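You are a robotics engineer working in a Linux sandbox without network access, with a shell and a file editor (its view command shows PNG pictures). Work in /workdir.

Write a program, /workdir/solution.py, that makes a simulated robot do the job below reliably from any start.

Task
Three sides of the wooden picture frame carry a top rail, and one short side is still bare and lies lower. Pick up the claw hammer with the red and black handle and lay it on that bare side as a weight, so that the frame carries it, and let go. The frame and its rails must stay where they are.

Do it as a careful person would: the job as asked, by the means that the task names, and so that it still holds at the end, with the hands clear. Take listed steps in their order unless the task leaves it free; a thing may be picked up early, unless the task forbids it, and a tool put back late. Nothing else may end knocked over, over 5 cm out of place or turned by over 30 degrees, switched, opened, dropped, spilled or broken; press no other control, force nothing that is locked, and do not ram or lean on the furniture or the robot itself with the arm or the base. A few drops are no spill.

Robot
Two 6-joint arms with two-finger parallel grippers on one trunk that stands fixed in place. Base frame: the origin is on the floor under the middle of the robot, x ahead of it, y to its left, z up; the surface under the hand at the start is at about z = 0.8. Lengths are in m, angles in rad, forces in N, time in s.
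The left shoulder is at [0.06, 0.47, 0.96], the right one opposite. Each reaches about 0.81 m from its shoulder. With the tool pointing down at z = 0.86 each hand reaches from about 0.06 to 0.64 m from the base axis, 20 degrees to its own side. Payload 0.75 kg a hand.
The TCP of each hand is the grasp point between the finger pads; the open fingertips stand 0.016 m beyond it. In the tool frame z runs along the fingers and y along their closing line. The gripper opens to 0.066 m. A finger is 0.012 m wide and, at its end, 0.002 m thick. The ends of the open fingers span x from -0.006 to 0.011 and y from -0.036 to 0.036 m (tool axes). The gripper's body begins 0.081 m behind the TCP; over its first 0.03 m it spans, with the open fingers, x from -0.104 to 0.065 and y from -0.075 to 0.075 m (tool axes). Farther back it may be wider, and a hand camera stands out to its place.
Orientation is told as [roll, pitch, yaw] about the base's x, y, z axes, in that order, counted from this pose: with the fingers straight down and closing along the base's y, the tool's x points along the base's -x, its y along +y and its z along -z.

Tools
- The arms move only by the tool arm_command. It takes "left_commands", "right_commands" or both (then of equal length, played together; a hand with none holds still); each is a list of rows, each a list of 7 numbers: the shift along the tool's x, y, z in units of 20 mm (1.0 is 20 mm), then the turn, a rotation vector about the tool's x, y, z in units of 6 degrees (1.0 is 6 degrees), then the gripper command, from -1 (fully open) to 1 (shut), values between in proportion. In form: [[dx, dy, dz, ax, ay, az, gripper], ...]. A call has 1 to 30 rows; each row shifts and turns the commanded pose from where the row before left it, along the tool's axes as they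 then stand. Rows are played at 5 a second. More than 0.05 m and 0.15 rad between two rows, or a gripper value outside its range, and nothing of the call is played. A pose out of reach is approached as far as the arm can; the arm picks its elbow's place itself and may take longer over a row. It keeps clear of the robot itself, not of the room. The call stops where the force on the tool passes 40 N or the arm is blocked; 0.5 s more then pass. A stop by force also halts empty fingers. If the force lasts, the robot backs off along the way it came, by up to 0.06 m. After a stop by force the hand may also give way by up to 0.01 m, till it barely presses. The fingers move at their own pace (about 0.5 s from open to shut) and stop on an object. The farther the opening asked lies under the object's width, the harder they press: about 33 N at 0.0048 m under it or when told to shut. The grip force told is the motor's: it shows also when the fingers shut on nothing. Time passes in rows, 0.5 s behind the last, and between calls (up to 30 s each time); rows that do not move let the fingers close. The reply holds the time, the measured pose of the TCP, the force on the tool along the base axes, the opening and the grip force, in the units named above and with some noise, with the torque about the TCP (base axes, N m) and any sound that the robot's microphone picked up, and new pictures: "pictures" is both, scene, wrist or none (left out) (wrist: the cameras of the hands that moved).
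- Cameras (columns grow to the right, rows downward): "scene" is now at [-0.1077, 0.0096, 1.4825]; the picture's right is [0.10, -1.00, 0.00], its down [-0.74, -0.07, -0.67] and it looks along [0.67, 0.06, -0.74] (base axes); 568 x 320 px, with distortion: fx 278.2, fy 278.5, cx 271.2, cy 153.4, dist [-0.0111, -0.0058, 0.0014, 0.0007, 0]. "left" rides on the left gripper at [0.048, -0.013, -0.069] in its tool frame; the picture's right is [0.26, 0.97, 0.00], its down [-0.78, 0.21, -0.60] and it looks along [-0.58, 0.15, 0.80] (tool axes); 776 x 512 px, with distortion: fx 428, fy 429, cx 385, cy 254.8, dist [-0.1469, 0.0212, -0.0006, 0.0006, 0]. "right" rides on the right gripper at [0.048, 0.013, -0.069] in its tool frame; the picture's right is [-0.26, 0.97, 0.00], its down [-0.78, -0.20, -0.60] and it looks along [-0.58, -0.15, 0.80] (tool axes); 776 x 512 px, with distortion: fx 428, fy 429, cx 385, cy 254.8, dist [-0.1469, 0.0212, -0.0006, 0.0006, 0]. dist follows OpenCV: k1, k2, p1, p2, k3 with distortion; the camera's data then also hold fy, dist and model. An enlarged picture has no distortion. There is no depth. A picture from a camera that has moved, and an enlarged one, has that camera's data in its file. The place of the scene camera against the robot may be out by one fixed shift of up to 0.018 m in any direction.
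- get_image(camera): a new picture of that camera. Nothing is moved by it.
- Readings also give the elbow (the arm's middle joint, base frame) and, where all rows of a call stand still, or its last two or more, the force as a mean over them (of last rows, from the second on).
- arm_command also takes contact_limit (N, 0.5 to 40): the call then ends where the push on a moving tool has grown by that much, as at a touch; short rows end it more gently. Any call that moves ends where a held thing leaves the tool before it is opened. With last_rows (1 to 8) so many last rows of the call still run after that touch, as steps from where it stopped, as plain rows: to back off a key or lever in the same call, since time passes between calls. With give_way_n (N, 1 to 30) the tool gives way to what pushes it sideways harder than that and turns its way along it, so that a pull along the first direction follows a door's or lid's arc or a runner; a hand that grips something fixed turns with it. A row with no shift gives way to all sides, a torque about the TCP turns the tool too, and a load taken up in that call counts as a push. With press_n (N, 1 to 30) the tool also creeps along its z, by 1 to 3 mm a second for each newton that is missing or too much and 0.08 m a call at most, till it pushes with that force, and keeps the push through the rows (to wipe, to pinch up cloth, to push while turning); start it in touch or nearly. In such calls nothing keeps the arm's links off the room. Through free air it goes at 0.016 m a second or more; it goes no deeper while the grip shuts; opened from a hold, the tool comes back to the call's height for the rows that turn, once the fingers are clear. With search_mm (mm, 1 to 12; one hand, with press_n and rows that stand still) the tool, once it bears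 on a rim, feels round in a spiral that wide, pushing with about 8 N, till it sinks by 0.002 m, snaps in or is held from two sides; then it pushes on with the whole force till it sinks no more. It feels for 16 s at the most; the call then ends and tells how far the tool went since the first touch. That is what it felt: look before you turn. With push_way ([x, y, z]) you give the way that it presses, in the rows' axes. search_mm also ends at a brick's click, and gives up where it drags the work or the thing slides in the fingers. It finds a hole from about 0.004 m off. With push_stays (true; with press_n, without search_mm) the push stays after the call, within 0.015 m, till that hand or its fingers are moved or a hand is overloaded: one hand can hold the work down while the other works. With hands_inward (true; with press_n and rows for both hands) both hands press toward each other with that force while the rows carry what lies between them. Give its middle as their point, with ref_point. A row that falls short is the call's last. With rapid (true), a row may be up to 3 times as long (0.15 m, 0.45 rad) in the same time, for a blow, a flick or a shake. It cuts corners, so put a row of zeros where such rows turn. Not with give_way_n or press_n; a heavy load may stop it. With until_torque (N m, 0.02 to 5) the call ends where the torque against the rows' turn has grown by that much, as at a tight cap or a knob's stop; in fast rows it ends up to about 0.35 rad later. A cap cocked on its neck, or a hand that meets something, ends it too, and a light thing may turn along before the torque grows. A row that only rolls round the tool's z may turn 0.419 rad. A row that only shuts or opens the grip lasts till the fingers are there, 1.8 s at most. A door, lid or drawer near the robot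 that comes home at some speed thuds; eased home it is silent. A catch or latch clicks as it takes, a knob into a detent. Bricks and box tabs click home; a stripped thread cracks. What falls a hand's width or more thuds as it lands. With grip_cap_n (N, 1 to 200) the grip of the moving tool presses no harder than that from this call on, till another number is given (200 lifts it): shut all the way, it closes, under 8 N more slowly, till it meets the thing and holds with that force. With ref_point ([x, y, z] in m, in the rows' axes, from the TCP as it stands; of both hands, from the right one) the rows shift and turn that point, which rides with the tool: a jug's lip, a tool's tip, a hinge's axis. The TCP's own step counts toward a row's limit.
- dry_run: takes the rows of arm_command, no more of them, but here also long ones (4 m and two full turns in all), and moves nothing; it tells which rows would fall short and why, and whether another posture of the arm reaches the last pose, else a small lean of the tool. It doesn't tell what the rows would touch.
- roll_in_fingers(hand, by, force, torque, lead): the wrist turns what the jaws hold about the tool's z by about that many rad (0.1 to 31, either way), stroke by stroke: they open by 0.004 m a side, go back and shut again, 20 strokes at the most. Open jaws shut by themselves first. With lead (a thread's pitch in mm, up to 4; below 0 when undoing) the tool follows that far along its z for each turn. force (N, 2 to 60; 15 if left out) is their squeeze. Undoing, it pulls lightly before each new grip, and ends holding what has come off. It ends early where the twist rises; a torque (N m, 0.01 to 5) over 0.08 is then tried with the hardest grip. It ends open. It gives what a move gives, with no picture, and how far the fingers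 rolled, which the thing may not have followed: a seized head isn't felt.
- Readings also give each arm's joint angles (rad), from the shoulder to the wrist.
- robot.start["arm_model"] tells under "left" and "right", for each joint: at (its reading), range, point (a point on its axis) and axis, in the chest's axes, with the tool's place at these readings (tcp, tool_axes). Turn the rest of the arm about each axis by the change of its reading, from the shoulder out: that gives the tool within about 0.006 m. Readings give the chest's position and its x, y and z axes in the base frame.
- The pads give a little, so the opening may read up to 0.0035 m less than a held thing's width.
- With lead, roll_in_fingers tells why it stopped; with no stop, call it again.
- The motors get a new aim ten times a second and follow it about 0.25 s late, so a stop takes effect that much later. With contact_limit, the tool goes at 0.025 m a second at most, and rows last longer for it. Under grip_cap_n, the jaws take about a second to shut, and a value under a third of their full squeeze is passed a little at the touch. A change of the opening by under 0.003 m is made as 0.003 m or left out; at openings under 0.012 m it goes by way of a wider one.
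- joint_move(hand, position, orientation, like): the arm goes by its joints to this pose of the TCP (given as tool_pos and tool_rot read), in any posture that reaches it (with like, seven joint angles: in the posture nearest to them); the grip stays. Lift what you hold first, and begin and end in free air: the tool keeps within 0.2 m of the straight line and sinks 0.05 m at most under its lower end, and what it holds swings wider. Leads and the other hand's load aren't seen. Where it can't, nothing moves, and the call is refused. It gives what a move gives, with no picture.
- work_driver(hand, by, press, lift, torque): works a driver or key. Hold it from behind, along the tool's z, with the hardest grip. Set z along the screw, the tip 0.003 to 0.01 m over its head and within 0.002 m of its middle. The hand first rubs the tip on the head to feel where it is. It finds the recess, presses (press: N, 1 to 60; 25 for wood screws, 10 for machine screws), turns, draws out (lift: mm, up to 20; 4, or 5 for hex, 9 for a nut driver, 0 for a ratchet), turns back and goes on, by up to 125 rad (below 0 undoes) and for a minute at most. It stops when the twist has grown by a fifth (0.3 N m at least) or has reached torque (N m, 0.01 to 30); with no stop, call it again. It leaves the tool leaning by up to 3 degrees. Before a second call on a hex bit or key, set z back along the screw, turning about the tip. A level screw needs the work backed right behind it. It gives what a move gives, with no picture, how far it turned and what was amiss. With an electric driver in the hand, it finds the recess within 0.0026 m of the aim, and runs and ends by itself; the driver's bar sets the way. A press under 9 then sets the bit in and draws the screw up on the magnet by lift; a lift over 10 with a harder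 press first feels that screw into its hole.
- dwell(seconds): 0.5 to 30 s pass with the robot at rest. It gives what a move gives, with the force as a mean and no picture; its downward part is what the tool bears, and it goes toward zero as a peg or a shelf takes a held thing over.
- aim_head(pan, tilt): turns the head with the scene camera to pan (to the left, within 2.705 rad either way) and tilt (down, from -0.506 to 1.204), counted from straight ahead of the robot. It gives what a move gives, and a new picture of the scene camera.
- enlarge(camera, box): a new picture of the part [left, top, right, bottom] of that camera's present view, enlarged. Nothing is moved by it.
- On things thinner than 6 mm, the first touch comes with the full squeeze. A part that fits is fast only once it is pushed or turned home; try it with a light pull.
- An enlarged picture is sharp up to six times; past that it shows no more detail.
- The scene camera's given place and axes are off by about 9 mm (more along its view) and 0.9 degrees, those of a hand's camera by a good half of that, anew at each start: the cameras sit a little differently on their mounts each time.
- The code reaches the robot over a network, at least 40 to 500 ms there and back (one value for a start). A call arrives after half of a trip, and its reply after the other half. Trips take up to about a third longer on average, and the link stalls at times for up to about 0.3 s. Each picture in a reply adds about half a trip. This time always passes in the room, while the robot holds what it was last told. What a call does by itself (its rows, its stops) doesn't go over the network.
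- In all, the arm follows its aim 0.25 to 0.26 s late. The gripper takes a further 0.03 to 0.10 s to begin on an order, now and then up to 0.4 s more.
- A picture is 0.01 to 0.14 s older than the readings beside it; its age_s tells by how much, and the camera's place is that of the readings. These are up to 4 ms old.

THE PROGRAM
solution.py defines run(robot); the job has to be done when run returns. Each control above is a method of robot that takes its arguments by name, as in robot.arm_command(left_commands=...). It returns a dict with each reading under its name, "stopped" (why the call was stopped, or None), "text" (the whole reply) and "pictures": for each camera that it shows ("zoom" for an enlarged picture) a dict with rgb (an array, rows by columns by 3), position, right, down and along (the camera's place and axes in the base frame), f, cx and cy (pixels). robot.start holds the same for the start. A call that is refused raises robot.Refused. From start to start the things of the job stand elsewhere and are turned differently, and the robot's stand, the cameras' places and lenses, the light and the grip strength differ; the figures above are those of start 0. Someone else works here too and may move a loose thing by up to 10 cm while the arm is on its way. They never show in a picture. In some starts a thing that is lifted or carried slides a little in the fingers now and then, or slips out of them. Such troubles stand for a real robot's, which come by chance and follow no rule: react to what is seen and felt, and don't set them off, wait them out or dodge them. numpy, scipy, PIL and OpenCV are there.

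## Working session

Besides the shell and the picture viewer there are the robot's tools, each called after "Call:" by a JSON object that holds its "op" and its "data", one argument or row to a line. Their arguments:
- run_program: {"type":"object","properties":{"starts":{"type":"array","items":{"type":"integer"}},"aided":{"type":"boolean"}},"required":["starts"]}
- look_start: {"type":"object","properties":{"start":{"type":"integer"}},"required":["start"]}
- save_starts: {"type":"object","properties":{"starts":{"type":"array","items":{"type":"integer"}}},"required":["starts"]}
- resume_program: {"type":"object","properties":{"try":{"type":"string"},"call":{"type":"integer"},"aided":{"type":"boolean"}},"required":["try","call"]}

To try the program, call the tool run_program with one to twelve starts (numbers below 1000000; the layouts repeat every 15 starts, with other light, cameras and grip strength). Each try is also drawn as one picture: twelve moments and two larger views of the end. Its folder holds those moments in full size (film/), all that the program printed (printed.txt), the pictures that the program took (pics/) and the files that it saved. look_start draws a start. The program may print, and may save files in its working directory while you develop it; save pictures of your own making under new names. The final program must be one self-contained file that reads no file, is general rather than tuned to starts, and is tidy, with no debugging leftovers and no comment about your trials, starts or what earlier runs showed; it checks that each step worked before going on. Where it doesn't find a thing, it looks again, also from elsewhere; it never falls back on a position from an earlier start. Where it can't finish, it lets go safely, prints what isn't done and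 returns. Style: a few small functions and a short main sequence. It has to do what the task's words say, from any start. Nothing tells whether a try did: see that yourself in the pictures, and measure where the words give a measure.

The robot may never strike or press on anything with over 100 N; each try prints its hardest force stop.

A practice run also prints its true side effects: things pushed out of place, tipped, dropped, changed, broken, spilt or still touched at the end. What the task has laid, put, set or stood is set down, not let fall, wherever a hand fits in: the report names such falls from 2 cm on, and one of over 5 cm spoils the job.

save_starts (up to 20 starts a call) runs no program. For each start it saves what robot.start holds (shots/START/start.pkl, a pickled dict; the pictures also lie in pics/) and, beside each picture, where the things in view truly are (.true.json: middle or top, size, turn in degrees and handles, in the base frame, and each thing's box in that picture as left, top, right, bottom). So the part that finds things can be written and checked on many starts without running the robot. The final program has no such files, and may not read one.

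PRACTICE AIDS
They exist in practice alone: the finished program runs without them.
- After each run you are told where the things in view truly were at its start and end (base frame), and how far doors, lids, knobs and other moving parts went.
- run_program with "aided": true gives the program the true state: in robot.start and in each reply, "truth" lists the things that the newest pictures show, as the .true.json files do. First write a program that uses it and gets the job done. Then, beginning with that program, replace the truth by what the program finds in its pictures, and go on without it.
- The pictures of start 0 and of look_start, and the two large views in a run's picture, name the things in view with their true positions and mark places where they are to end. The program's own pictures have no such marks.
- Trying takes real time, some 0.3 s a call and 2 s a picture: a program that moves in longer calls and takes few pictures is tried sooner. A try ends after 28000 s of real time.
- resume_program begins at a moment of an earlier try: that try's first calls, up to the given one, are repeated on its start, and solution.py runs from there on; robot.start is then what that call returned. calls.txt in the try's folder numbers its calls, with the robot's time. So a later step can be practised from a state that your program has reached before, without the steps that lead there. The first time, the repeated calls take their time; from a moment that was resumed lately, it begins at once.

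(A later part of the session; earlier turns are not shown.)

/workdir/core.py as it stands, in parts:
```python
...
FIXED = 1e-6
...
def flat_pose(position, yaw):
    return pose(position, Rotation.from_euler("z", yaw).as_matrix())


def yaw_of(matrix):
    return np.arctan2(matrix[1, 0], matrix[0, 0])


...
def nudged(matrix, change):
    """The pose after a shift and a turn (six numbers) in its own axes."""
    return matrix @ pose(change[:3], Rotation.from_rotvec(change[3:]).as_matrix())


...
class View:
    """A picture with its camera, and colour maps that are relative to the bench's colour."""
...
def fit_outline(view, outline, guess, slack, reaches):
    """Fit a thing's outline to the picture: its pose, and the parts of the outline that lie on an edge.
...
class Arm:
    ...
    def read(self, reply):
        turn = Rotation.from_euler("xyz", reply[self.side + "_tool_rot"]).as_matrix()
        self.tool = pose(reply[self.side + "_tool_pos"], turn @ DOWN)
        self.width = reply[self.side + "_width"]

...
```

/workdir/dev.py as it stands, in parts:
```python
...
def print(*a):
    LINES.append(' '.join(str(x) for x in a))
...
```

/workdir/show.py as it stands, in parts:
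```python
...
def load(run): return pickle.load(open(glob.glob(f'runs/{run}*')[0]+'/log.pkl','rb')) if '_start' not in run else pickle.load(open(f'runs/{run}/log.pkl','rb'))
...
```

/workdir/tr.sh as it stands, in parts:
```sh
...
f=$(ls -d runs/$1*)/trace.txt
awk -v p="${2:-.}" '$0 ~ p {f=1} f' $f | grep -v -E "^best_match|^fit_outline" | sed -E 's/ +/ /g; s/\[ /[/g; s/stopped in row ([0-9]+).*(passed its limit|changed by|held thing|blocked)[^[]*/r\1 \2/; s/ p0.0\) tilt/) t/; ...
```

Call:
{"op": "run_program", "data": {
  "starts": [1,2,5,6,7,9],
  "aided": true
}}

```text
start 1: the program ran to its end; ended at 219 s after 152 calls; force stops 0; side effects: none; picture: runs/014_start1/film.png
truly, at the start (base frame, m): claw hammer middle [0.3, -0.217, 0.813], turned -89.0 degrees; frame front side top [0.271, 0.266, 0.813], turned -92.0 degrees; long mitred rail middle [0.513, 0.065, 0.819], turned -2.0 degrees; picture frame middle [0.526, 0.255, 0.806], turned -90.0 degrees; sheet sander switch middle [0.531, -0.513, 0.969], slid to 0.0 (shut 0.0, open 0.01); long mitred rail middle [0.538, 0.443, 0.819], turned 177.0 degrees
truly, at the end (base frame, m): claw hammer middle [0.262, 0.245, 0.826], turned 76.0 degrees; frame front side top [0.271, 0.266, 0.813], turned -92.0 degrees; sheet sander switch middle [0.531, -0.513, 0.969], slid to 0.0 (shut 0.0, open 0.01); pliers middle [0.284, -0.52, 0.808], turned -52.0 degrees; knotty offcut middle [0.27, 0.605, 0.806], turned -89.0 degrees; belt sander plug middle [0.343, 0.707, 0.812], turned 162.0 degrees; rear paper clamp middle [0.469, -0.553, 0.819], turned to -0.0 degrees (shut 0.0, open 70.0); sheet sander middle [0.525, -0.52, 0.883], turned 52.0 degrees; long mitred rail middle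 [0.538, 0.443, 0.819], turned 177.0 degrees; belt sander cord middle [0.461, 0.781, 0.809]; front paper clamp middle [0.581, -0.41, 0.819], turned to -0.0 degrees (shut 0.0, open 70.0)
truly, parts that move: sheet sander switch slides from 0 (shut) to 10 (open) mm: 0 at the start, 0 to 0 on the way, 0 at the end; rear paper clamp turns from 0 (shut) to 70 (open) degrees: -0 at the start, -0 to -0 on the way, -0 at the end; front paper clamp turns from 0 (shut) to 70 (open) degrees: -0 at the start, -0 to -0 on the way, -0 at the end
plan carry right facing 1 lean 0.49 along -0.00 to (268 122 834 y82.8 p0.0) strain 0.440 0.536 over -0.030
plan carry left facing -1 lean 0.30 along 0.00 to (280 325 826 y75.8 p0.0) strain 0.440 0.440 over -0.030
Looking again: the hammer slipped out of the fingers.
plan carry left facing 1 lean 0.30 along -0.00 to (280 325 826 y75.8 p0.0) strain 0.440 0.440 over -0.030
Done: the hammer lies on the frame's bare side.
FINAL (54 66 13 y78.0 p0.0) clear [16.3 44.8 76.6 30.2 16.6 22.8 30.9] TRUE (287 331 826 y76.0 p0.0) tilt 1 z[0.811, 0.841]

start 2: the program ran to its end; ended at 112 s after 79 calls; force stops 0; side effects: none; picture: runs/014_start2/film.png
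truly, at the start (base frame, m): claw hammer middle [0.309, -0.309, 0.813], turned -88.0 degrees; frame front side top [0.321, 0.166, 0.813], turned -92.0 degrees; sheet sander switch middle [0.581, -0.613, 0.969], slid to 0.0 (shut 0.0, open 0.01); sheet sander middle [0.575, -0.62, 0.883], turned 52.0 degrees; pliers middle [0.334, -0.62, 0.808], turned -52.0 degrees; front paper clamp middle [0.631, -0.51, 0.819], turned to -0.0 degrees (shut 0.0, open 70.0); rear paper clamp middle [0.519, -0.653, 0.819], turned to -0.0 degrees (shut 0.0, open 70.0); long mitred rail middle [0.563, -0.035, 0.819], turned -2.0 degrees; picture frame middle [0.576, 0.155, 0.806], turned -90.0 degrees
truly, at the end (base frame, m): claw hammer middle [0.325, 0.194, 0.826], turned -81.0 degrees; frame front side top [0.321, 0.166, 0.813], turned -92.0 degrees; knotty offcut middle [0.32, 0.505, 0.806], turned -89.0 degrees; pliers middle [0.334, -0.62, 0.808], turned -52.0 degrees; belt sander plug middle [0.393, 0.607, 0.812], turned 162.0 degrees; sheet sander switch middle [0.581, -0.613, 0.969], slid to 0.0 (shut 0.0, open 0.01); black dust bag middle [0.316, 0.792, 0.819]; rear paper clamp middle [0.519, -0.653, 0.819], turned to -0.0 degrees (shut 0.0, open 70.0); sheet sander middle [0.575, -0.62, 0.883], turned 52.0 degrees; belt sander cord middle [0.51, 0.681, 0.809]
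truly, parts that move: sheet sander switch slides from 0 (shut) to 10 (open) mm: 0 at the start, 0 to 0 on the way, 0 at the end; front paper clamp turns from 0 (shut) to 70 (open) degrees: -0 at the start, -0 to -0 on the way, -0 at the end; rear paper clamp turns from 0 (shut) to 70 (open) degrees: -0 at the start, -0 to -0 on the way, -0 at the end
plan carry right facing -1 lean 0.49 along 0.00 to (332 97 826 y-80.5 p-0.0) strain 0.440 0.554 over -0.014
Done: the hammer lies on the frame's bare side.
FINAL (57 -61 13 y-79.0 p0.0) clear [35.3  7.2 64.1 27.2 21.4 32.9 54.7] TRUE (336 105 826 y-81.0 p0.0) tilt 1 z[0.811, 0.841]

start 5: the program ran to its end; ended at 416 s after 289 calls; force stops 0; side effects: none; picture: runs/014_start5/film.png
truly, at the start (base frame, m): claw hammer middle [0.332, -0.246, 0.813], turned -93.0 degrees; frame front side top [0.321, 0.216, 0.813], turned -92.0 degrees; long mitred rail middle [0.563, 0.015, 0.819], turned -2.0 degrees; picture frame middle [0.576, 0.205, 0.806], turned -90.0 degrees; sheet sander switch middle [0.581, -0.563, 0.969], slid to 0.0 (shut 0.0, open 0.01); pliers middle [0.334, -0.57, 0.808], turned -52.0 degrees
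truly, at the end (base frame, m): claw hammer middle [0.311, 0.194, 0.826], turned 75.0 degrees; frame front side top [0.321, 0.216, 0.813], turned -92.0 degrees; pliers middle [0.334, -0.57, 0.808], turned -52.0 degrees; knotty offcut middle [0.32, 0.555, 0.806], turned -89.0 degrees; sheet sander switch middle [0.581, -0.563, 0.969], slid to 0.0 (shut 0.0, open 0.01); belt sander plug middle [0.393, 0.657, 0.812], turned 162.0 degrees; rear paper clamp middle [0.519, -0.603, 0.819], turned to -0.0 degrees (shut 0.0, open 70.0); sheet sander middle [0.575, -0.57, 0.883], turned 52.0 degrees; black dust bag middle [0.316, 0.842, 0.819]; belt sander cord middle [0.51, 0.731, 0.809]
truly, parts that move: sheet sander switch slides from 0 (shut) to 10 (open) mm: 0 at the start, 0 to 0 on the way, 0 at the end; rear paper clamp turns from 0 (shut) to 70 (open) degrees: -0 at the start, -0 to -0 on the way, -0 at the end; front paper clamp turns from 0 (shut) to 70 (open) degrees: -0 at the start, -0 to -0 on the way, -0 at the end
plan carry right facing 1 lean 0.49 along -0.00 to (326 78 834 y82.9 p0.0) strain 0.440 0.521 over -0.030
Looking again: the hammer has slid in the fingers.
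plan carry right facing 1 lean 0.49 along -0.00 to (325 78 834 y82.9 p-0.0) strain 0.476 0.521 over 0.006
Looking again: the hammer has slid in the fingers.
plan carry left facing -1 lean 0.49 along 0.00 to (326 78 834 y82.9 p0.0) strain 0.481 0.440 over 0.011
Looking again: the fingers didn't come down astride the handle.
plan carry left facing -1 lean 0.49 along 0.00 to (325 78 834 y82.9 p-0.0) strain 0.481 0.440 over 0.011
Looking again: the hammer has slid in the fingers.
plan carry left facing -1 lean 0.49 along 0.00 to (325 78 834 y82.9 p0.0) strain 0.490 0.440 over 0.020
Looking again: the hammer has slid in the fingers.
plan carry left facing -1 lean 0.30 along 0.00 to (337 281 826 y75.9 p-0.0) strain 0.440 0.440 over -0.030
Looking again: the hammer has slid in the fingers.
plan carry left facing -1 lean 0.30 along 0.00 to (337 281 826 y75.9 p0.0) strain 0.440 0.440 over -0.030
Done: the hammer lies on the frame's bare side.
FINAL (54 65 13 y77.0 p0.0) clear [18.5 47.3 75.8 29.7 18.3 25.  33.8] TRUE (338 280 826 y75.0 p0.0) tilt 1 z[0.811, 0.841]

start 6: the program ran to its end; ended at 187 s after 146 calls; force stops 0; side effects: none; picture: runs/014_start6/film.png
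truly, at the start (base frame, m): claw hammer middle [0.472, -0.163, 0.813], turned -46.0 degrees; frame front side top [0.271, 0.266, 0.813], turned -92.0 degrees; long mitred rail middle [0.513, 0.065, 0.819], turned -2.0 degrees; picture frame middle [0.526, 0.255, 0.806], turned -90.0 degrees; long mitred rail middle [0.538, 0.443, 0.819], turned 177.0 degrees; front paper clamp middle [0.581, -0.41, 0.819], turned to -0.0 degrees (shut 0.0, open 70.0); short mitred rail middle [0.781, 0.244, 0.832], turned -90.0 degrees; pliers middle [0.284, -0.52, 0.808], turned -52.0 degrees
truly, at the end (base frame, m): claw hammer middle [0.258, 0.244, 0.826], turned 75.0 degrees; frame front side top [0.271, 0.266, 0.813], turned -92.0 degrees; sheet sander switch middle [0.531, -0.513, 0.969], slid to 0.0 (shut 0.0, open 0.01); pliers middle [0.284, -0.52, 0.808], turned -52.0 degrees; knotty offcut middle [0.27, 0.605, 0.806], turned -89.0 degrees; belt sander plug middle [0.343, 0.707, 0.812], turned 162.0 degrees; rear paper clamp middle [0.469, -0.553, 0.819], turned to -0.0 degrees (shut 0.0, open 70.0); sheet sander middle [0.525, -0.52, 0.883], turned 52.0 degrees; long mitred rail middle [0.538, 0.443, 0.819], turned 177.0 degrees; belt sander cord middle [0.461, 0.781, 0.809]
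truly, parts that move: front paper clamp turns from 0 (shut) to 70 (open) degrees: -0 at the start, -0 to -0 on the way, -0 at the end; rear paper clamp turns from 0 (shut) to 70 (open) degrees: -0 at the start, -0 to -0 on the way, -0 at the end; sheet sander switch slides from 0 (shut) to 10 (open) mm: 0 at the start, 0 to 0 on the way, 0 at the end
plan drag right facing 1 lean 0.30 along -0.00 to (462 -246 813 y-45.8 p-0.0) strain 0.515 0.450 over -0.018
plan carry right facing 1 lean 0.49 along -0.00 to (272 133 834 y82.7 p0.0) strain 0.451 0.547 over -0.019
plan carry left facing 1 lean 0.30 along -0.00 to (284 336 826 y75.6 p-0.0) strain 0.440 0.440 over -0.030
Done: the hammer lies on the frame's bare side.
FINAL (51 64 13 y77.0 p0.0) clear [20.5 49.4 78.  31.8 18.4 25.2 33.9] TRUE (285 330 826 y75.0 p0.0) tilt 1 z[0.811, 0.841]

start 7: the program ran to its end; ended at 334 s after 183 calls; force stops 0; side effects: none; picture: runs/014_start7/film.png
truly, at the start (base frame, m): claw hammer middle [0.477, -0.231, 0.813], turned -82.0 degrees; frame front side top [0.271, 0.216, 0.813], turned -92.0 degrees; sheet sander switch middle [0.531, -0.563, 0.969], slid to 0.0 (shut 0.0, open 0.01); front paper clamp middle [0.581, -0.46, 0.819], turned to -0.0 degrees (shut 0.0, open 70.0); sheet sander middle [0.525, -0.57, 0.883], turned 52.0 degrees; long mitred rail middle [0.513, 0.015, 0.819], turned -2.0 degrees; rear paper clamp middle [0.47, -0.603, 0.819], turned to -0.0 degrees (shut 0.0, open 70.0); pliers middle [0.285, -0.57, 0.808], turned -52.0 degrees; picture frame middle [0.526, 0.205, 0.806], turned -90.0 degrees; pencil middle [0.723, -0.3, 0.804], turned -90.0 degrees
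truly, at the end (base frame, m): claw hammer middle [0.338, 0.08, 0.835], turned -80.0 degrees; frame front side top [0.271, 0.216, 0.813], turned -92.0 degrees; sheet sander switch middle [0.531, -0.563, 0.969], slid to 0.0 (shut 0.0, open 0.01); pliers middle [0.285, -0.57, 0.808], turned -52.0 degrees; knotty offcut middle [0.27, 0.555, 0.806], turned -89.0 degrees; belt sander plug middle [0.343, 0.658, 0.812], turned 162.0 degrees; rear paper clamp middle [0.47, -0.603, 0.819], turned to -0.0 degrees (shut 0.0, open 70.0); sheet sander middle [0.525, -0.57, 0.883], turned 52.0 degrees; belt sander cord middle [0.46, 0.731, 0.809]; long mitred rail middle [0.538, 0.393, 0.819], turned 177.0 degrees; black dust bag middle [0.266, 0.842, 0.819]; front paper clamp middle [0.581, -0.46, 0.819], turned to -0.0 degrees (shut 0.0, open 70.0)
truly, parts that move: sheet sander switch slides from 0 (shut) to 10 (open) mm: 0 at the start, 0 to 0 on the way, 0 at the end; front paper clamp turns from 0 (shut) to 70 (open) degrees: -0 at the start, -0 to -0 on the way, -0 at the end; rear paper clamp turns from 0 (shut) to 70 (open) degrees: -0 at the start, -0 to -0 on the way, -0 at the end
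plan carry right facing -1 lean 0.49 along 0.00 to (277 140 826 y-80.3 p0.0) strain 0.440 0.567 over -0.002
Looking again: the hammer has slid in the fingers.
plan carry right facing -1 lean 0.49 along 0.00 to (294 84 839 y-89.3 p-0.0) strain 0.470 0.518 over 0.000
Looking again: the hammer slipped out of the fingers.
plan carry right facing -1 lean 0.49 along 0.00 to (277 140 826 y-80.3 p-0.0) strain 0.464 0.567 over -0.001
Looking again: the hammer isn't where it was seen.
plan carry right facing -1 lean 0.49 along 0.00 to (277 140 826 y-80.2 p-0.0) strain 0.465 0.567 over -0.001
Looking again: the hammer isn't where it was seen.
plan carry right facing -1 lean 0.49 along 0.00 to (277 140 826 y-80.3 p-0.0) strain 0.464 0.567 over -0.002
Looking again: the hammer isn't where it was seen.
plan carry right facing -1 lean 0.49 along 0.00 to (277 140 826 y-80.2 p-0.0) strain 0.465 0.567 over -0.002
Looking again: the hammer isn't where it was seen.
plan carry right facing -1 lean 0.49 along 0.00 to (277 140 826 y-80.3 p-0.0) strain 0.465 0.567 over -0.002
Looking again: the hammer isn't where it was seen.
plan carry right facing -1 lean 0.49 along 0.00 to (277 140 826 y-80.2 p-0.0) strain 0.465 0.567 over -0.002
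Looking again: the hammer isn't where it was seen.
plan carry right facing -1 lean 0.49 along 0.00 to (277 140 826 y-80.3 p-0.0) strain 0.464 0.567 over -0.001
Looking again: the hammer isn't where it was seen.
plan carry right facing -1 lean 0.49 along 0.00 to (277 140 826 y-80.3 p-0.0) strain 0.465 0.567 over -0.001
Looking again: the hammer isn't where it was seen.
plan carry right facing -1 lean 0.49 along 0.00 to (277 140 826 y-80.3 p-0.0) strain 0.464 0.567 over -0.002
Looking again: the hammer isn't where it was seen.
plan carry right facing -1 lean 0.49 along 0.00 to (277 140 826 y-80.3 p-0.0) strain 0.465 0.567 over -0.001
Looking again: the hammer isn't where it was seen.
plan carry right facing -1 lean 0.49 along 0.00 to (277 140 826 y-80.3 p-0.0) strain 0.464 0.567 over -0.001
Looking again: the hammer isn't where it was seen.
plan carry right facing -1 lean 0.49 along 0.00 to (277 140 826 y-80.3 p-0.0) strain 0.464 0.567 over -0.001
Looking again: the hammer isn't where it was seen.
Not done: the hammer doesn't lie on the frame's bare side.
FINAL (127 -222 22 y-78.0 p0.0) clear [ 132.4  125.3  -96.1 -133.5 -139.7 -132.1 -110.9] TRUE (350 -9 835 y-80.0 p0.0) tilt 4 z[0.817, 0.853]

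start 9: the program ran to its end; ended at 187 s after 159 calls; force stops 0; side effects: none; picture: runs/014_start9/film.png
truly, at the start (base frame, m): claw hammer middle [0.363, -0.282, 0.813], turned -123.0 degrees; frame front side top [0.321, 0.166, 0.813], turned -92.0 degrees; pliers middle [0.334, -0.62, 0.808], turned -52.0 degrees; sheet sander middle [0.575, -0.62, 0.883], turned 52.0 degrees; front paper clamp middle [0.631, -0.51, 0.819], turned to -0.0 degrees (shut 0.0, open 70.0); rear paper clamp middle [0.519, -0.653, 0.819], turned to -0.0 degrees (shut 0.0, open 70.0); long mitred rail middle [0.563, -0.035, 0.819], turned -2.0 degrees; picture frame middle [0.576, 0.155, 0.806], turned -90.0 degrees
truly, at the end (base frame, m): claw hammer middle [0.325, 0.183, 0.826], turned -80.0 degrees; frame front side top [0.321, 0.166, 0.813], turned -92.0 degrees; pliers middle [0.334, -0.62, 0.808], turned -52.0 degrees; knotty offcut middle [0.32, 0.505, 0.806], turned -89.0 degrees; belt sander plug middle [0.393, 0.607, 0.812], turned 162.0 degrees; sheet sander switch middle [0.581, -0.613, 0.969], slid to 0.0 (shut 0.0, open 0.01); black dust bag middle [0.316, 0.792, 0.819]; rear paper clamp middle [0.519, -0.653, 0.819], turned to -0.0 degrees (shut 0.0, open 70.0); sheet sander middle [0.575, -0.62, 0.883], turned 52.0 degrees; belt sander cord middle [0.51, 0.681, 0.809]
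truly, parts that move: front paper clamp turns from 0 (shut) to 70 (open) degrees: -0 at the start, -0 to -0 on the way, -0 at the end; rear paper clamp turns from 0 (shut) to 70 (open) degrees: -0 at the start, -0 to -0 on the way, -0 at the end; sheet sander switch slides from 0 (shut) to 10 (open) mm: 0 at the start, 0 to 0 on the way, 0 at the end
plan carry right facing -1 lean 0.49 along 0.00 to (336 101 826 y-80.7 p-0.0) strain 0.456 0.559 over -0.009
Looking again: the hammer slipped out of the fingers.
plan carry right facing -1 lean 0.30 along 0.00 to (353 44 839 y-89.7 p-0.0) strain 0.440 0.544 over -0.024
plan carry left facing 1 lean 0.49 along -0.00 to (336 101 826 y-80.7 p0.0) strain 0.440 0.440 over -0.030
Looking again: the hammer slipped out of the fingers.
plan carry left facing 1 lean 0.49 along -0.00 to (336 101 826 y-80.7 p-0.0) strain 0.440 0.440 over -0.030
Done: the hammer lies on the frame's bare side.
FINAL (59 -72 13 y-78.0 p0.0) clear [45.4 16.9 54.7 17.2 11.  22.8 44. ] TRUE (337 94 826 y-80.0 p0.0) tilt 1 z[0.811, 0.841]
```

```bash
cd /workdir; awk '/slipped out/{f=1} f' runs/014_start7/trace.txt | head -42 | sed -E 's/ +/ /g' | cut -c1-210; python3 - <<'E'
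import pickle
L=pickle.load(open('/workdir/runs/014_start7/log.pkl','rb')); print([(e['n'],e['cam'][0]) for e in L][28:52])
E
```

```text
Looking again: the hammer slipped out of the fingers.
 #84 t140 r 21r p [ 272.5 -553.4 1117.5] F [-7.1 3.9 -9.4] w65.9 g0 TRUE (350 -9 835 y-80.0 p0.0) tilt 4 z[0.817, 0.853] 
 err [-7.5 -3.3 -2.5] [ 3.1 -1.2 -0.1] D 0.424
best_match (516 200 813 y-2.3 p-0.0) 0.62
fit_outline frame (225 212 813 y-2.3 p0.0) -> (231 210 813 y-2.3 p-0.0) {'front': 9, 'near': 3, 'far': 9, 'left': 9, 'right': 9}
best_match (360 -20 813 y-80.0 p0.0) 1.36
fit_outline hamme (360 -20 833 y-80.0 p-17.1) -> (345 -20 834 y-68.2 p-16.8) {'shaft': 20, 'grip': 12, 'neck': 3, 'butt': 2}
fit_outline hamme (345 -20 833 y-68.2 p-17.1) -> (346 -20 833 y-68.0 p-17.1) {'shaft': 20, 'grip': 12, 'neck': 3, 'butt': 3}
fit_outline hamme (346 -20 833 y-68.0 p-17.1) -> (346 -20 833 y-67.9 p-17.1) {'shaft': 20, 'grip': 12, 'neck': 3, 'butt': 3}
survey frame (231 210 813 y-2.3 p-0.0) true (231 217 813 y-2.0 p0.0) hammer (346 -20 833 y-67.9 p-17.1) TRUE (350 -9 835 y-80.0 p0.0) tilt 4 z[0.817, 0.853]
plan carry right facing -1 lean 0.49 along 0.00 to (277 140 826 y-80.3 p-0.0) strain 0.464 0.567 over -0.001
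 #88 t148 r 21r p [ 396. -140.2 924.4] F [-13.4 -10.8 -2.7] w65.9 g0 TRUE (350 -9 835 y-80.0 p0.0) tilt 4 z[0.817, 0.853] 
 err [ 4.1 -6.1 -4.8] [-1.1 0.2 -0.7] D 0.477
best_match (351 -25 833 y-79.9 p-0.0) 1.24
fit_outline hamme (351 -25 833 y-79.9 p-17.1) -> (343 1 823 y-84.1 p-16.3) {'shaft': 14, 'neck': 3}
 #90 t150 r 3r p [ 394.3 -139.9 936.3] F [-2.6 -2.9 -8.3] w65.9 g0 TRUE (350 -9 835 y-80.0 p0.0) tilt 4 z[0.817, 0.853] 
 #91 t151 r 4r p [ 394.4 -139.8 936.7] F [-1.4 -1.6 -7.7] w65.9 g0 TRUE (350 -9 835 y-80.0 p0.0) tilt 4 z[0.817, 0.853] 
Looking again: the hammer isn't where it was seen.
 #92 t156 r 20r p [ 274.4 -552.4 1120.7] F [ -8.5 3.8 -11.4] w65.9 g0 TRUE (350 -9 835 y-80.0 p0.0) tilt 4 z[0.817, 0.853] 
 err [-5.6 -2.3 0.7] [ 1.7 -1.3 0.3] D 0.426
best_match (516 200 813 y-2.3 p-0.0) 0.62
fit_outline frame (225 212 813 y-2.3 p0.0) -> (231 210 813 y-2.2 p-0.0) {'front': 9, 'near': 3, 'far': 9, 'left': 9, 'right': 9}
best_match (360 -20 813 y-80.0 p0.0) 1.38
fit_outline hamme (360 -20 833 y-80.0 p-17.1) -> (345 -20 834 y-68.2 p-16.8) {'shaft': 20, 'grip': 12, 'neck': 3, 'butt': 2}
fit_outline hamme (345 -20 833 y-68.2 p-17.1) -> (346 -20 833 y-67.8 p-17.1) {'shaft': 20, 'grip': 12, 'neck': 3, 'butt': 3}
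fit_outline hamme (346 -20 833 y-67.8 p-17.1) -> (346 -20 833 y-67.9 p-17.1) {'shaft': 20, 'grip': 12, 'neck': 3, 'butt': 3}
survey frame (231 210 813 y-2.2 p-0.0) true (231 217 813 y-2.0 p0.0) hammer (346 -20 833 y-67.9 p-17.1) TRUE (350 -9 835 y-80.0 p0.0) tilt 4 z[0.817, 0.853]
plan carry right facing -1 lean 0.49 along 0.00 to (277 140 826 y-80.2 p-0.0) strain 0.465 0.567 over -0.001
 #96 t164 r 20r p [ 395.8 -138.3 927.1] F [-14.7 -10.7 -1.6] w65.9 g0 TRUE (350 -9 835 y-80.0 p0.0) tilt 4 z[0.817, 0.853] 
 err [ 3.7 -4.4 -2.1] [-1. 0.1 -0.4] D 0.478
best_match (346 -20 833 y-81.9 p-0.0) 1.24
fit_outline hamme (346 -20 833 y-81.9 p-17.1) -> (342 1 822 y-84.2 p-16.5) {'shaft': 14, 'neck': 2}
 #98 t166 r 3r p [ 395.2 -137. 939.8] F [-6.9 -4.4 -7.3] w65.9 g0 TRUE (350 -9 835 y-80.0 p0.0) tilt 4 z[0.817, 0.853] 
 #99 t167 r 4r p [ 395.5 -137. 940.3] F [-5.4 -3.9 -5.8] w65.9 g0 TRUE (350 -9 835 y-80.0 p0.0) tilt 4 z[0.817, 0.853] 
Looking again: the hammer isn't where it was seen.
 #100 t172 r 21r p [ 273. -551. 1119.6] F [ -7.6 5. -10.8] w65.9 g0 TRUE (350 -9 835 y-80.0 p0.0) tilt 4 z[0.817, 0.853] 
 err [-7. -0.9 -0.4] [ 1.6 -1.4 0. ] D 0.424
best_match (516 200 813 y-2.2 p-0.0) 0.62
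fit_outline frame (225 211 813 y-2.2 p0.0) -> (231 210 813 y-2.3 p-0.0) {'front': 9, 'near': 3, 'far': 9, 'left': 9, 'right': 9}
best_match (360 -20 813 y-80.0 p0.0) 1.37
fit_outline hamme (360 -20 833 y-80.0 p-17.1) -> (345 -21 834 y-68.2 p-16.8) {'shaft': 20, 'grip': 12, 'neck': 3, 'butt': 2}
fit_outline hamme (345 -21 833 y-68.2 p-17.1) -> (346 -20 833 y-68.0 p-17.1) {'shaft': 20, 'grip': 12, 'neck': 3, 'butt': 3}
[(86, 'z'), (87, 'z'), (89, 'r'), (93, 's'), (94, 'z'), (95, 'z'), (97, 'r'), (101, 's'), (102, 'z'), (103, 'z'), (105, 'r'), (109, 's'), (110, 'z'), (111, 'z'), (113, 'r'), (117, 's'), (118, 'z'), (119, 'z'), (121, 'r'), (125, 's'), (126, 'z'), (127, 'z'), (129, 'r'), (133, 's')]
```

```bash
cd /workdir; grep -E "^plan|^watch|^Looking|^survey" runs/014_start5/trace.txt | sed -E 's/ +/ /g; s/TRUE //; s/ p0.0\) tilt/) t/; s/survey frame.*hammer/survey/' | cut -c1-135 | head -75
```

```text
survey (326 -348 813 y-92.2 p0.0) (324 -336 813 y-93.0) t 1 z[0.798, 0.828]
plan carry right facing 1 lean 0.49 along -0.00 to (326 78 834 y82.9 p0.0) strain 0.440 0.521 over -0.030
watch hammer (318 -341 866 y-96.9 p0.6) sight [ 1. 0.6 6.1 26.3] (319 -338 867 y-93.0) t 1 z[0.85, 0.883]
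watch hammer (336 -325 874 y-87.3 p-1.1) sight [ 0.4 0.6 6.8 26.6] (337 -321 877 y-83.0) t 1 z[0.861, 0.893]
watch hammer (349 -312 872 y-77.8 p0.1) sight [ 0.4 -0.1 7.5 26.3] (349 -306 873 y-74.0) t 1 z[0.858, 0.889]
watch hammer (363 -294 867 y-67.4 p0.5) sight [ 0.2 -0.4 7.8 25.7] (365 -288 868 y-63.0) t 1 z[0.853, 0.884]
watch hammer (375 -274 867 y-56.8 p0.6) sight [ 0.6 -0.7 7.8 25.3] (375 -267 870 y-53.0) t 1 z[0.854, 0.886]
watch hammer (387 -251 869 y-47.3 p-0.3) sight [ 0.9 -0.3 7.6 25.4] (387 -245 872 y-43.0) t 1 z[0.856, 0.888]
watch hammer (408 -226 867 y-37.4 p0.1) sight [ 1.7 -0.3 6.8 25.1] (409 -221 870 y-34.0) t 2 z[0.854, 0.886]
watch hammer (431 -199 868 y-26.6 p0.8) sight [ 2.8 -0.4 6.3 24.7] (431 -194 870 y-23.0) t 2 z[0.854, 0.887]
watch hammer (448 -173 868 y-17.3 p-0.4) sight [ 2.5 -0.2 6.5 25. ] (447 -168 872 y-14.0) t 2 z[0.855, 0.888]
watch hammer (455 -146 868 y-7.6 p-0.1) sight [ 2.8 -0.2 6.1 25.1] (456 -141 871 y-4.0) t 2 z[0.855, 0.887]
watch hammer (453 -118 868 y2.7 p-0.8) sight [ 2. -0.3 6.2 25.7] (452 -113 871 y6.0) t 2 z[0.855, 0.887]
watch hammer (451 -90 868 y12.5 p-0.0) sight [ 2. -0.4 6.6 25.8] (448 -85 869 y16.0) t 2 z[0.85, 0.888]
watch hammer (440 -60 867 y22.9 p-0.3) sight [ 1.9 -0.2 5.9 26.2] (438 -55 868 y27.0) t 3 z[0.849, 0.888]
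watch hammer (422 -35 865 y32.8 p0.5) sight [ 3.1 -0.1 8.9 25.5] (419 -30 866 y37.0) t 6 z[0.841, 0.891]
watch hammer (397 -7 865 y43.2 p0.1) sight [ 5.5 -0.1 11.8 25.6] (395 -3 866 y47.0) t 7 z[0.842, 0.89]
Looking again: the hammer has slid in the fingers.
survey (402 2 835 y49.0 p4.4) (400 4 832 y47.0) t 3 z[0.809, 0.855]
plan carry right facing 1 lean 0.49 along -0.00 to (325 78 834 y82.9 p-0.0) strain 0.476 0.521 over 0.006
watch hammer (399 -2 864 y43.8 p-0.3) sight [ 5.9 -0.1 8.3 28.8] (398 3 868 y47.0) t 2 z[0.848, 0.887]
watch hammer (385 23 874 y53.5 p0.6) sight [ 5.5 -0.1 9.3 28.8] (383 29 877 y57.0) t 1 z[0.859, 0.894]
watch hammer (366 41 865 y63.4 p0.1) sight [ 5.8 -0.1 10.9 28.7] (362 45 869 y67.0) t 3 z[0.848, 0.891]
Looking again: the hammer has slid in the fingers.
survey (367 49 834 y67.4 p-0.0) (365 53 835 y67.0) t 3 z[0.818, 0.853]
plan carry left facing -1 lean 0.49 along 0.00 to (326 78 834 y82.9 p0.0) strain 0.481 0.440 over 0.011
Looking again: the fingers didn't come down astride the handle.
survey (367 49 834 y67.4 p-0.0) (365 53 835 y67.0) t 3 z[0.818, 0.853]
plan carry left facing -1 lean 0.49 along 0.00 to (325 78 834 y82.9 p-0.0) strain 0.481 0.440 over 0.011
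watch hammer (363 54 864 y62.9 p-0.3) sight [ -5.4 2. 17.9 -27.8] (362 55 867 y66.0) t 3 z[0.849, 0.885]
Looking again: the hammer has slid in the fingers.
survey (373 44 834 y66.9 p-0.0) (372 48 835 y66.0) t 3 z[0.817, 0.853]
plan carry left facing -1 lean 0.49 along 0.00 to (325 78 834 y82.9 p0.0) strain 0.490 0.440 over 0.020
watch hammer (372 50 863 y65.2 p0.2) sight [ -0.6 1.7 11.4 -28.2] (371 48 865 y66.0) t 5 z[0.845, 0.885]
watch hammer (351 65 875 y74.7 p-0.2) sight [ -0.6 1.5 10.7 -28.2] (351 62 876 y75.0) t 4 z[0.857, 0.895]
watch hammer (321 81 863 y82.7 p3.4) sight [ 3.9 1.1 16.7 -32. ] (320 78 858 y83.0) t 6 z[0.83, 0.887]
Looking again: the hammer has slid in the fingers.
survey (328 68 831 y84.0 p-4.4) (326 72 840 y83.0) t 5 z[0.811, 0.868]
plan carry left facing -1 lean 0.30 along 0.00 to (337 281 826 y75.9 p-0.0) strain 0.440 0.440 over -0.030
watch hammer (327 77 837 y83.7 p-4.3) sight [ 8.8 0.2 31.9 -11.8] (326 75 838 y83.0) t 4 z[0.811, 0.865]
Looking again: the hammer has slid in the fingers.
survey (327 71 831 y84.2 p-4.2) (326 75 839 y83.0) t 5 z[0.811, 0.867]
plan carry left facing -1 lean 0.30 along 0.00 to (337 281 826 y75.9 p0.0) strain 0.440 0.440 over -0.030
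watch hammer (324 81 866 y83.2 p-0.2) sight [ -5.7 1.4 5.8 -16.6] (322 79 868 y83.0) t 1 z[0.852, 0.883]
watch hammer (326 116 874 y81.6 p-0.1) sight [ -5.1 1.5 5.7 -16.7] (325 113 875 y81.0) t 1 z[0.858, 0.892]
watch hammer (328 161 869 y79.9 p-0.3) sight [ -5.3 1.3 5.5 -16.7] (326 158 871 y80.0) t 1 z[0.854, 0.888]
watch hammer (329 200 870 y78.6 p-0.7) sight [ -5.4 1.2 5.4 -16.7] (328 198 872 y79.0) t 2 z[0.854, 0.891]
watch hammer (332 242 869 y77.3 p-0.3) sight [ -5.5 1.6 5.6 -16.7] (332 239 871 y77.0) t 1 z[0.853, 0.888]
watch hammer (332 282 869 y76.1 p-0.2) sight [ -5.5 1.3 5.7 -16.8] (332 279 870 y76.0) t 1 z[0.853, 0.888]
watch hammer (335 282 869 y75.7 p-0.2) sight [ -5.3 1.6 5.7 -16.8] (334 282 871 y75.0) t 2 z[0.853, 0.889]
watch hammer (338 282 855 y75.9 p0.0) sight [ -5.6 1.4 5.8 -16.7] (337 282 856 y75.0) t 1 z[0.839, 0.873]
watch hammer (340 280 850 y75.9 p-0.1) sight [ -5.5 1.4 5.8 -16.8] (340 280 851 y75.0) t 2 z[0.834, 0.868]
watch hammer (338 280 844 y75.7 p0.1) sight [ -5.6 1.4 5.8 -16.8] (338 281 845 y75.0) t 1 z[0.829, 0.862]
survey (337 279 826 y76.0 p-0.0) (338 280 826 y75.0) t 1 z[0.811, 0.841]
```

```bash
cd /workdir; awk '/plan carry left/{f=1} f' runs/014_start5/trace.txt | sed -E 's/ +/ /g; s/TRUE.*z\[[0-9., ]*\]//; s/stopped in row ([0-9]+).*/r\1/' | grep -v "^ err" | cut -c1-150 | head -32; cat > t_sight.py <<'E'
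import pickle,sys
exec(open('core.py').read())
def fm(T): return '(%.0f %.0f %.0f y%.1f p%.1f)' % (*(T[:3, 3] * 1000), np.degrees(yaw_of(T)), np.degrees(np.arcsin(T[2, 0])))
for run in sys.argv[1:]:
  L=pickle.load(open(f'runs/{run}/log.pkl','rb')); prev=None; k=0
  for e in L:
    if prev=='zoom' and e['cam'] in('left','right') and e['tool'][e['cam']][0][2]>0.9:
      f=[x for x in e.get('fits',[]) if x[0]=='hammer_outline']
      if f:
        _,cam,guess,T=f[0]; v=View(e['pic']); v.camera=cam; out=[]
        for pitch in (0,-.3,.3):
            g=nudged(flat_pose(guess[:3,3],yaw_of(guess)),[0,0,0,0,-pitch,0])
            T,parts=fit_outline(v,hammer_outline,g,np.array((0.02,0.02,0.012,FIXED,0.15,0.1)),(0.03,0.02,0.01,0.005,0.003))
            out.append(fm(T)+' %d'%len(parts))
        t=e['truth']['claw hammer']; k+=1
        if k<6: print(run[4:],e['n'],'exp p%.0f'%np.degrees(np.arcsin(guess[2,0])),' | '.join(out),'true y',t['yaw'],'t',t['tilt'])
    prev=e['cam']
E
python3 t_sight.py 014_start7 014_start5 013_start3 014_start9
```

```text
plan carry left facing -1 lean 0.49 along 0.00 to (326 78 834 y82.9 p0.0) strain 0.481 0.440 over 0.011
 #105 t154 l 18r p [402.9 137. 960.5] F [-13.3 12.6 -4.8] w65.9 g0  
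best_match (367 49 834 y69.4 p0.0) 1.23
fit_outline hamme (367 49 834 y69.4 p-0.0) -> (371 56 831 y67.8 p0.5) {'shaft': 20, 'grip': 10, 'collar': 3, 'neck': 3}
 #107 t157 l 11r p [382.2 82.4 895.9] F [ 2.2 -1.7 5. ] w65.9 g0  
fit_outline hamme (371 56 831 y67.8 p0.5) -> (365 55 830 y66.8 p0.3) {'shaft': 20, 'grip': 6, 'collar': 3, 'neck': 3}
 #109 t159 l 5r p [376.2 79.1 874. ] F [ 2.3 -0.5 6.5] w65.9 g0  
 #110 t160 l 4r p [373.3 73.5 862.9] F [-0.6 0.3 4.5] w65.9 g0  
 #111 t162 l 3r p [369. 68. 853.8] F [-5.8 6.2 3.7] w65.9 g0  
 #112 t164 l 10r CL p [367.9 62.9 841.8] F [ 0.8 -1.5 0.1] w65.9 g0  STOP r7
fit_outline hamme (365 55 830 y66.8 p0.3) -> (366 54 832 y66.4 p0.5) {'shaft': 19, 'grip': 1, 'collar': 3, 'neck': 2}
 #114 t166 l 6r p [375.4 87.5 876.9] F [-1.5 -0.4 -8.6] w65.9 g0  
 #115 t167 l 3r p [379.5 85.5 891.1] F [-0.5 0.8 -7.4] w65.9 g0  
 #116 t168 l 4r p [378.4 75.2 892.5] F [ 0.9 -0.5 2.3] w65.9 g0  
 #117 t170 l 6r p [375.1 70.9 871.3] F [-1.6 2.1 4.4] w65.9 g0  
 #118 t172 l 4r p [370.2 67.7 855.3] F [-4.8 5.6 3. ] w65.9 g0  
 #119 t174 l 10r CL p [368.3 63. 841.9] F [-4.2 1.4 -0.8] w65.9 g0  STOP r7
fit_outline hamme (366 54 832 y66.4 p0.5) -> (366 54 831 y66.5 p0.6) {'shaft': 19, 'grip': 1, 'collar': 3, 'neck': 2}
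 #121 t176 l 6r p [376. 86.8 876.7] F [-0.6 -1.1 -8.4] w65.9 g0  
 #122 t177 l 3r p [380.2 85.8 893.3] F [ 7.6 -6.5 -4.6] w65.9 g0  
 #123 t179 l 5r p [378.6 75.1 894.9] F [-2.9 2.7 3.7] w65.9 g0  
 #124 t181 l 7r p [374.4 70.1 866.2] F [0. 2. 4.5] w65.9 g0  
 #125 t182 l 3r p [370.5 68.2 856.1] F [-2.6 2.4 3.8] w65.9 g0  
 #126 t184 l 10r CL p [369.2 66.9 849.2] F [ 3.9 -5.1 -1.9] w65.9 g0  STOP r4
fit_outline hamme (366 54 831 y66.5 p0.6) -> (366 54 830 y66.6 p0.4) {'shaft': 18, 'grip': 2, 'collar': 3, 'neck': 3}
 #128 t187 l 11r p [367.2 69.8 936.8] F [-1.2 -0.7 -8.3] w65.9 g0  
 #129 t188 l 4r p [367.3 69.7 937.7] F [-0.7 -2.1 -7.4] w65.9 g0  
Looking again: the fingers didn't come down astride the handle.
 #130 t193 l 22r p [ 274.6 552.2 1121.4] F [ -8.3 -2.5 -11. ] w65.9 g0  
best_match (572 208 813 y-2.1 p-0.0) 0.61
fit_outline frame (281 219 813 y-2.1 p0.0) -> (285 215 813 y-2.1 p-0.0) {'front': 9, 'near': 7, 'far': 9, 'left': 9, 'right': 8}
best_match (385 55 813 y68.0 p0.0) 1.23
start7 64 exp p0 (353 -22 831 y-82.0 p4.0) 35 | (353 -22 830 y-82.0 p4.0) 35 | (353 -22 831 y-82.0 p4.1) 35 true y -81.0 t 3
start7 89 exp p-17 (346 -19 823 y-80.2 p3.0) 34 | (346 -19 823 y-80.2 p3.0) 34 | (346 -19 823 y-80.2 p3.1) 34 true y -80.0 t 4
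start7 97 exp p-17 (346 -19 823 y-80.2 p3.0) 35 | (346 -19 823 y-80.2 p3.0) 35 | (346 -19 823 y-80.2 p3.0) 35 true y -80.0 t 4
start7 105 exp p-17 (345 -18 822 y-80.2 p3.0) 34 | (345 -18 822 y-80.2 p3.0) 34 | (345 -18 822 y-80.2 p3.0) 34 true y -80.0 t 4
start7 113 exp p-17 (345 -18 823 y-80.2 p3.0) 34 | (345 -18 823 y-80.2 p3.0) 34 | (345 -18 823 y-80.2 p3.0) 34 true y -80.0 t 4
start5 62 exp p4 (400 -4 835 y43.5 p0.3) 26 | (400 -4 836 y43.5 p0.2) 26 | (400 -3 835 y43.5 p0.5) 26 true y 47.0 t 3
start5 106 exp p-0 (371 56 831 y67.8 p0.5) 36 | (371 56 831 y67.8 p0.4) 36 | (371 57 832 y67.8 p0.6) 36 true y 67.0 t 3
start5 135 exp p-0 (371 56 831 y67.8 p0.4) 36 | (370 56 831 y67.8 p0.3) 36 | (371 56 831 y67.8 p0.5) 36 true y 67.0 t 3
start5 174 exp p-0 (376 50 831 y67.4 p0.3) 37 | (376 50 830 y67.3 p0.2) 37 | (376 51 831 y67.4 p0.4) 37 true y 66.0 t 3
start5 217 exp p-4 (330 79 830 y83.7 p-2.8) 37 | (330 79 830 y83.7 p-2.8) 37 | (330 79 831 y83.7 p-2.7) 37 true y 83.0 t 5
start3 31 exp p-0 (475 -142 817 y-2.4 p1.1) 26 | (475 -142 818 y-2.4 p0.9) 26 | (475 -142 817 y-2.4 p1.3) 26 true y -5.0 t 1
start3 69 exp p0 (440 -24 833 y27.5 p4.7) 32 | (445 -21 830 y27.5 p3.5) 28 | (440 -24 833 y27.5 p4.8) 32 true y 25.0 t 13
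start3 90 exp p-0 (459 -85 818 y29.4 p2.5) 26 | (459 -85 819 y29.4 p2.3) 26 | (459 -85 818 y29.4 p2.8) 26 true y 27.0 t 1
start3 144 exp p-4 (286 145 835 y87.0 p-4.2) 36 | (286 145 835 y87.0 p-4.2) 36 | (286 146 835 y87.0 p-4.1) 36 true y 82.0 t 4
start9 45 exp p0 (323 -314 812 y-121.0 p-0.7) 38 | (323 -314 811 y-121.0 p-0.7) 38 | (323 -314 812 y-121.0 p-0.6) 38 true y -121.0 t 1
start9 101 exp p3 (354 76 830 y-92.2 p-4.4) 26 | (354 76 830 y-92.2 p-4.5) 26 | (354 76 829 y-92.2 p-4.2) 26 true y -90.0 t 2
start9 120 exp p2 (353 79 829 y-92.2 p-4.4) 26 | (353 79 830 y-92.2 p-4.5) 26 | (353 79 829 y-92.2 p-4.3) 26 true y -90.0 t 2
```

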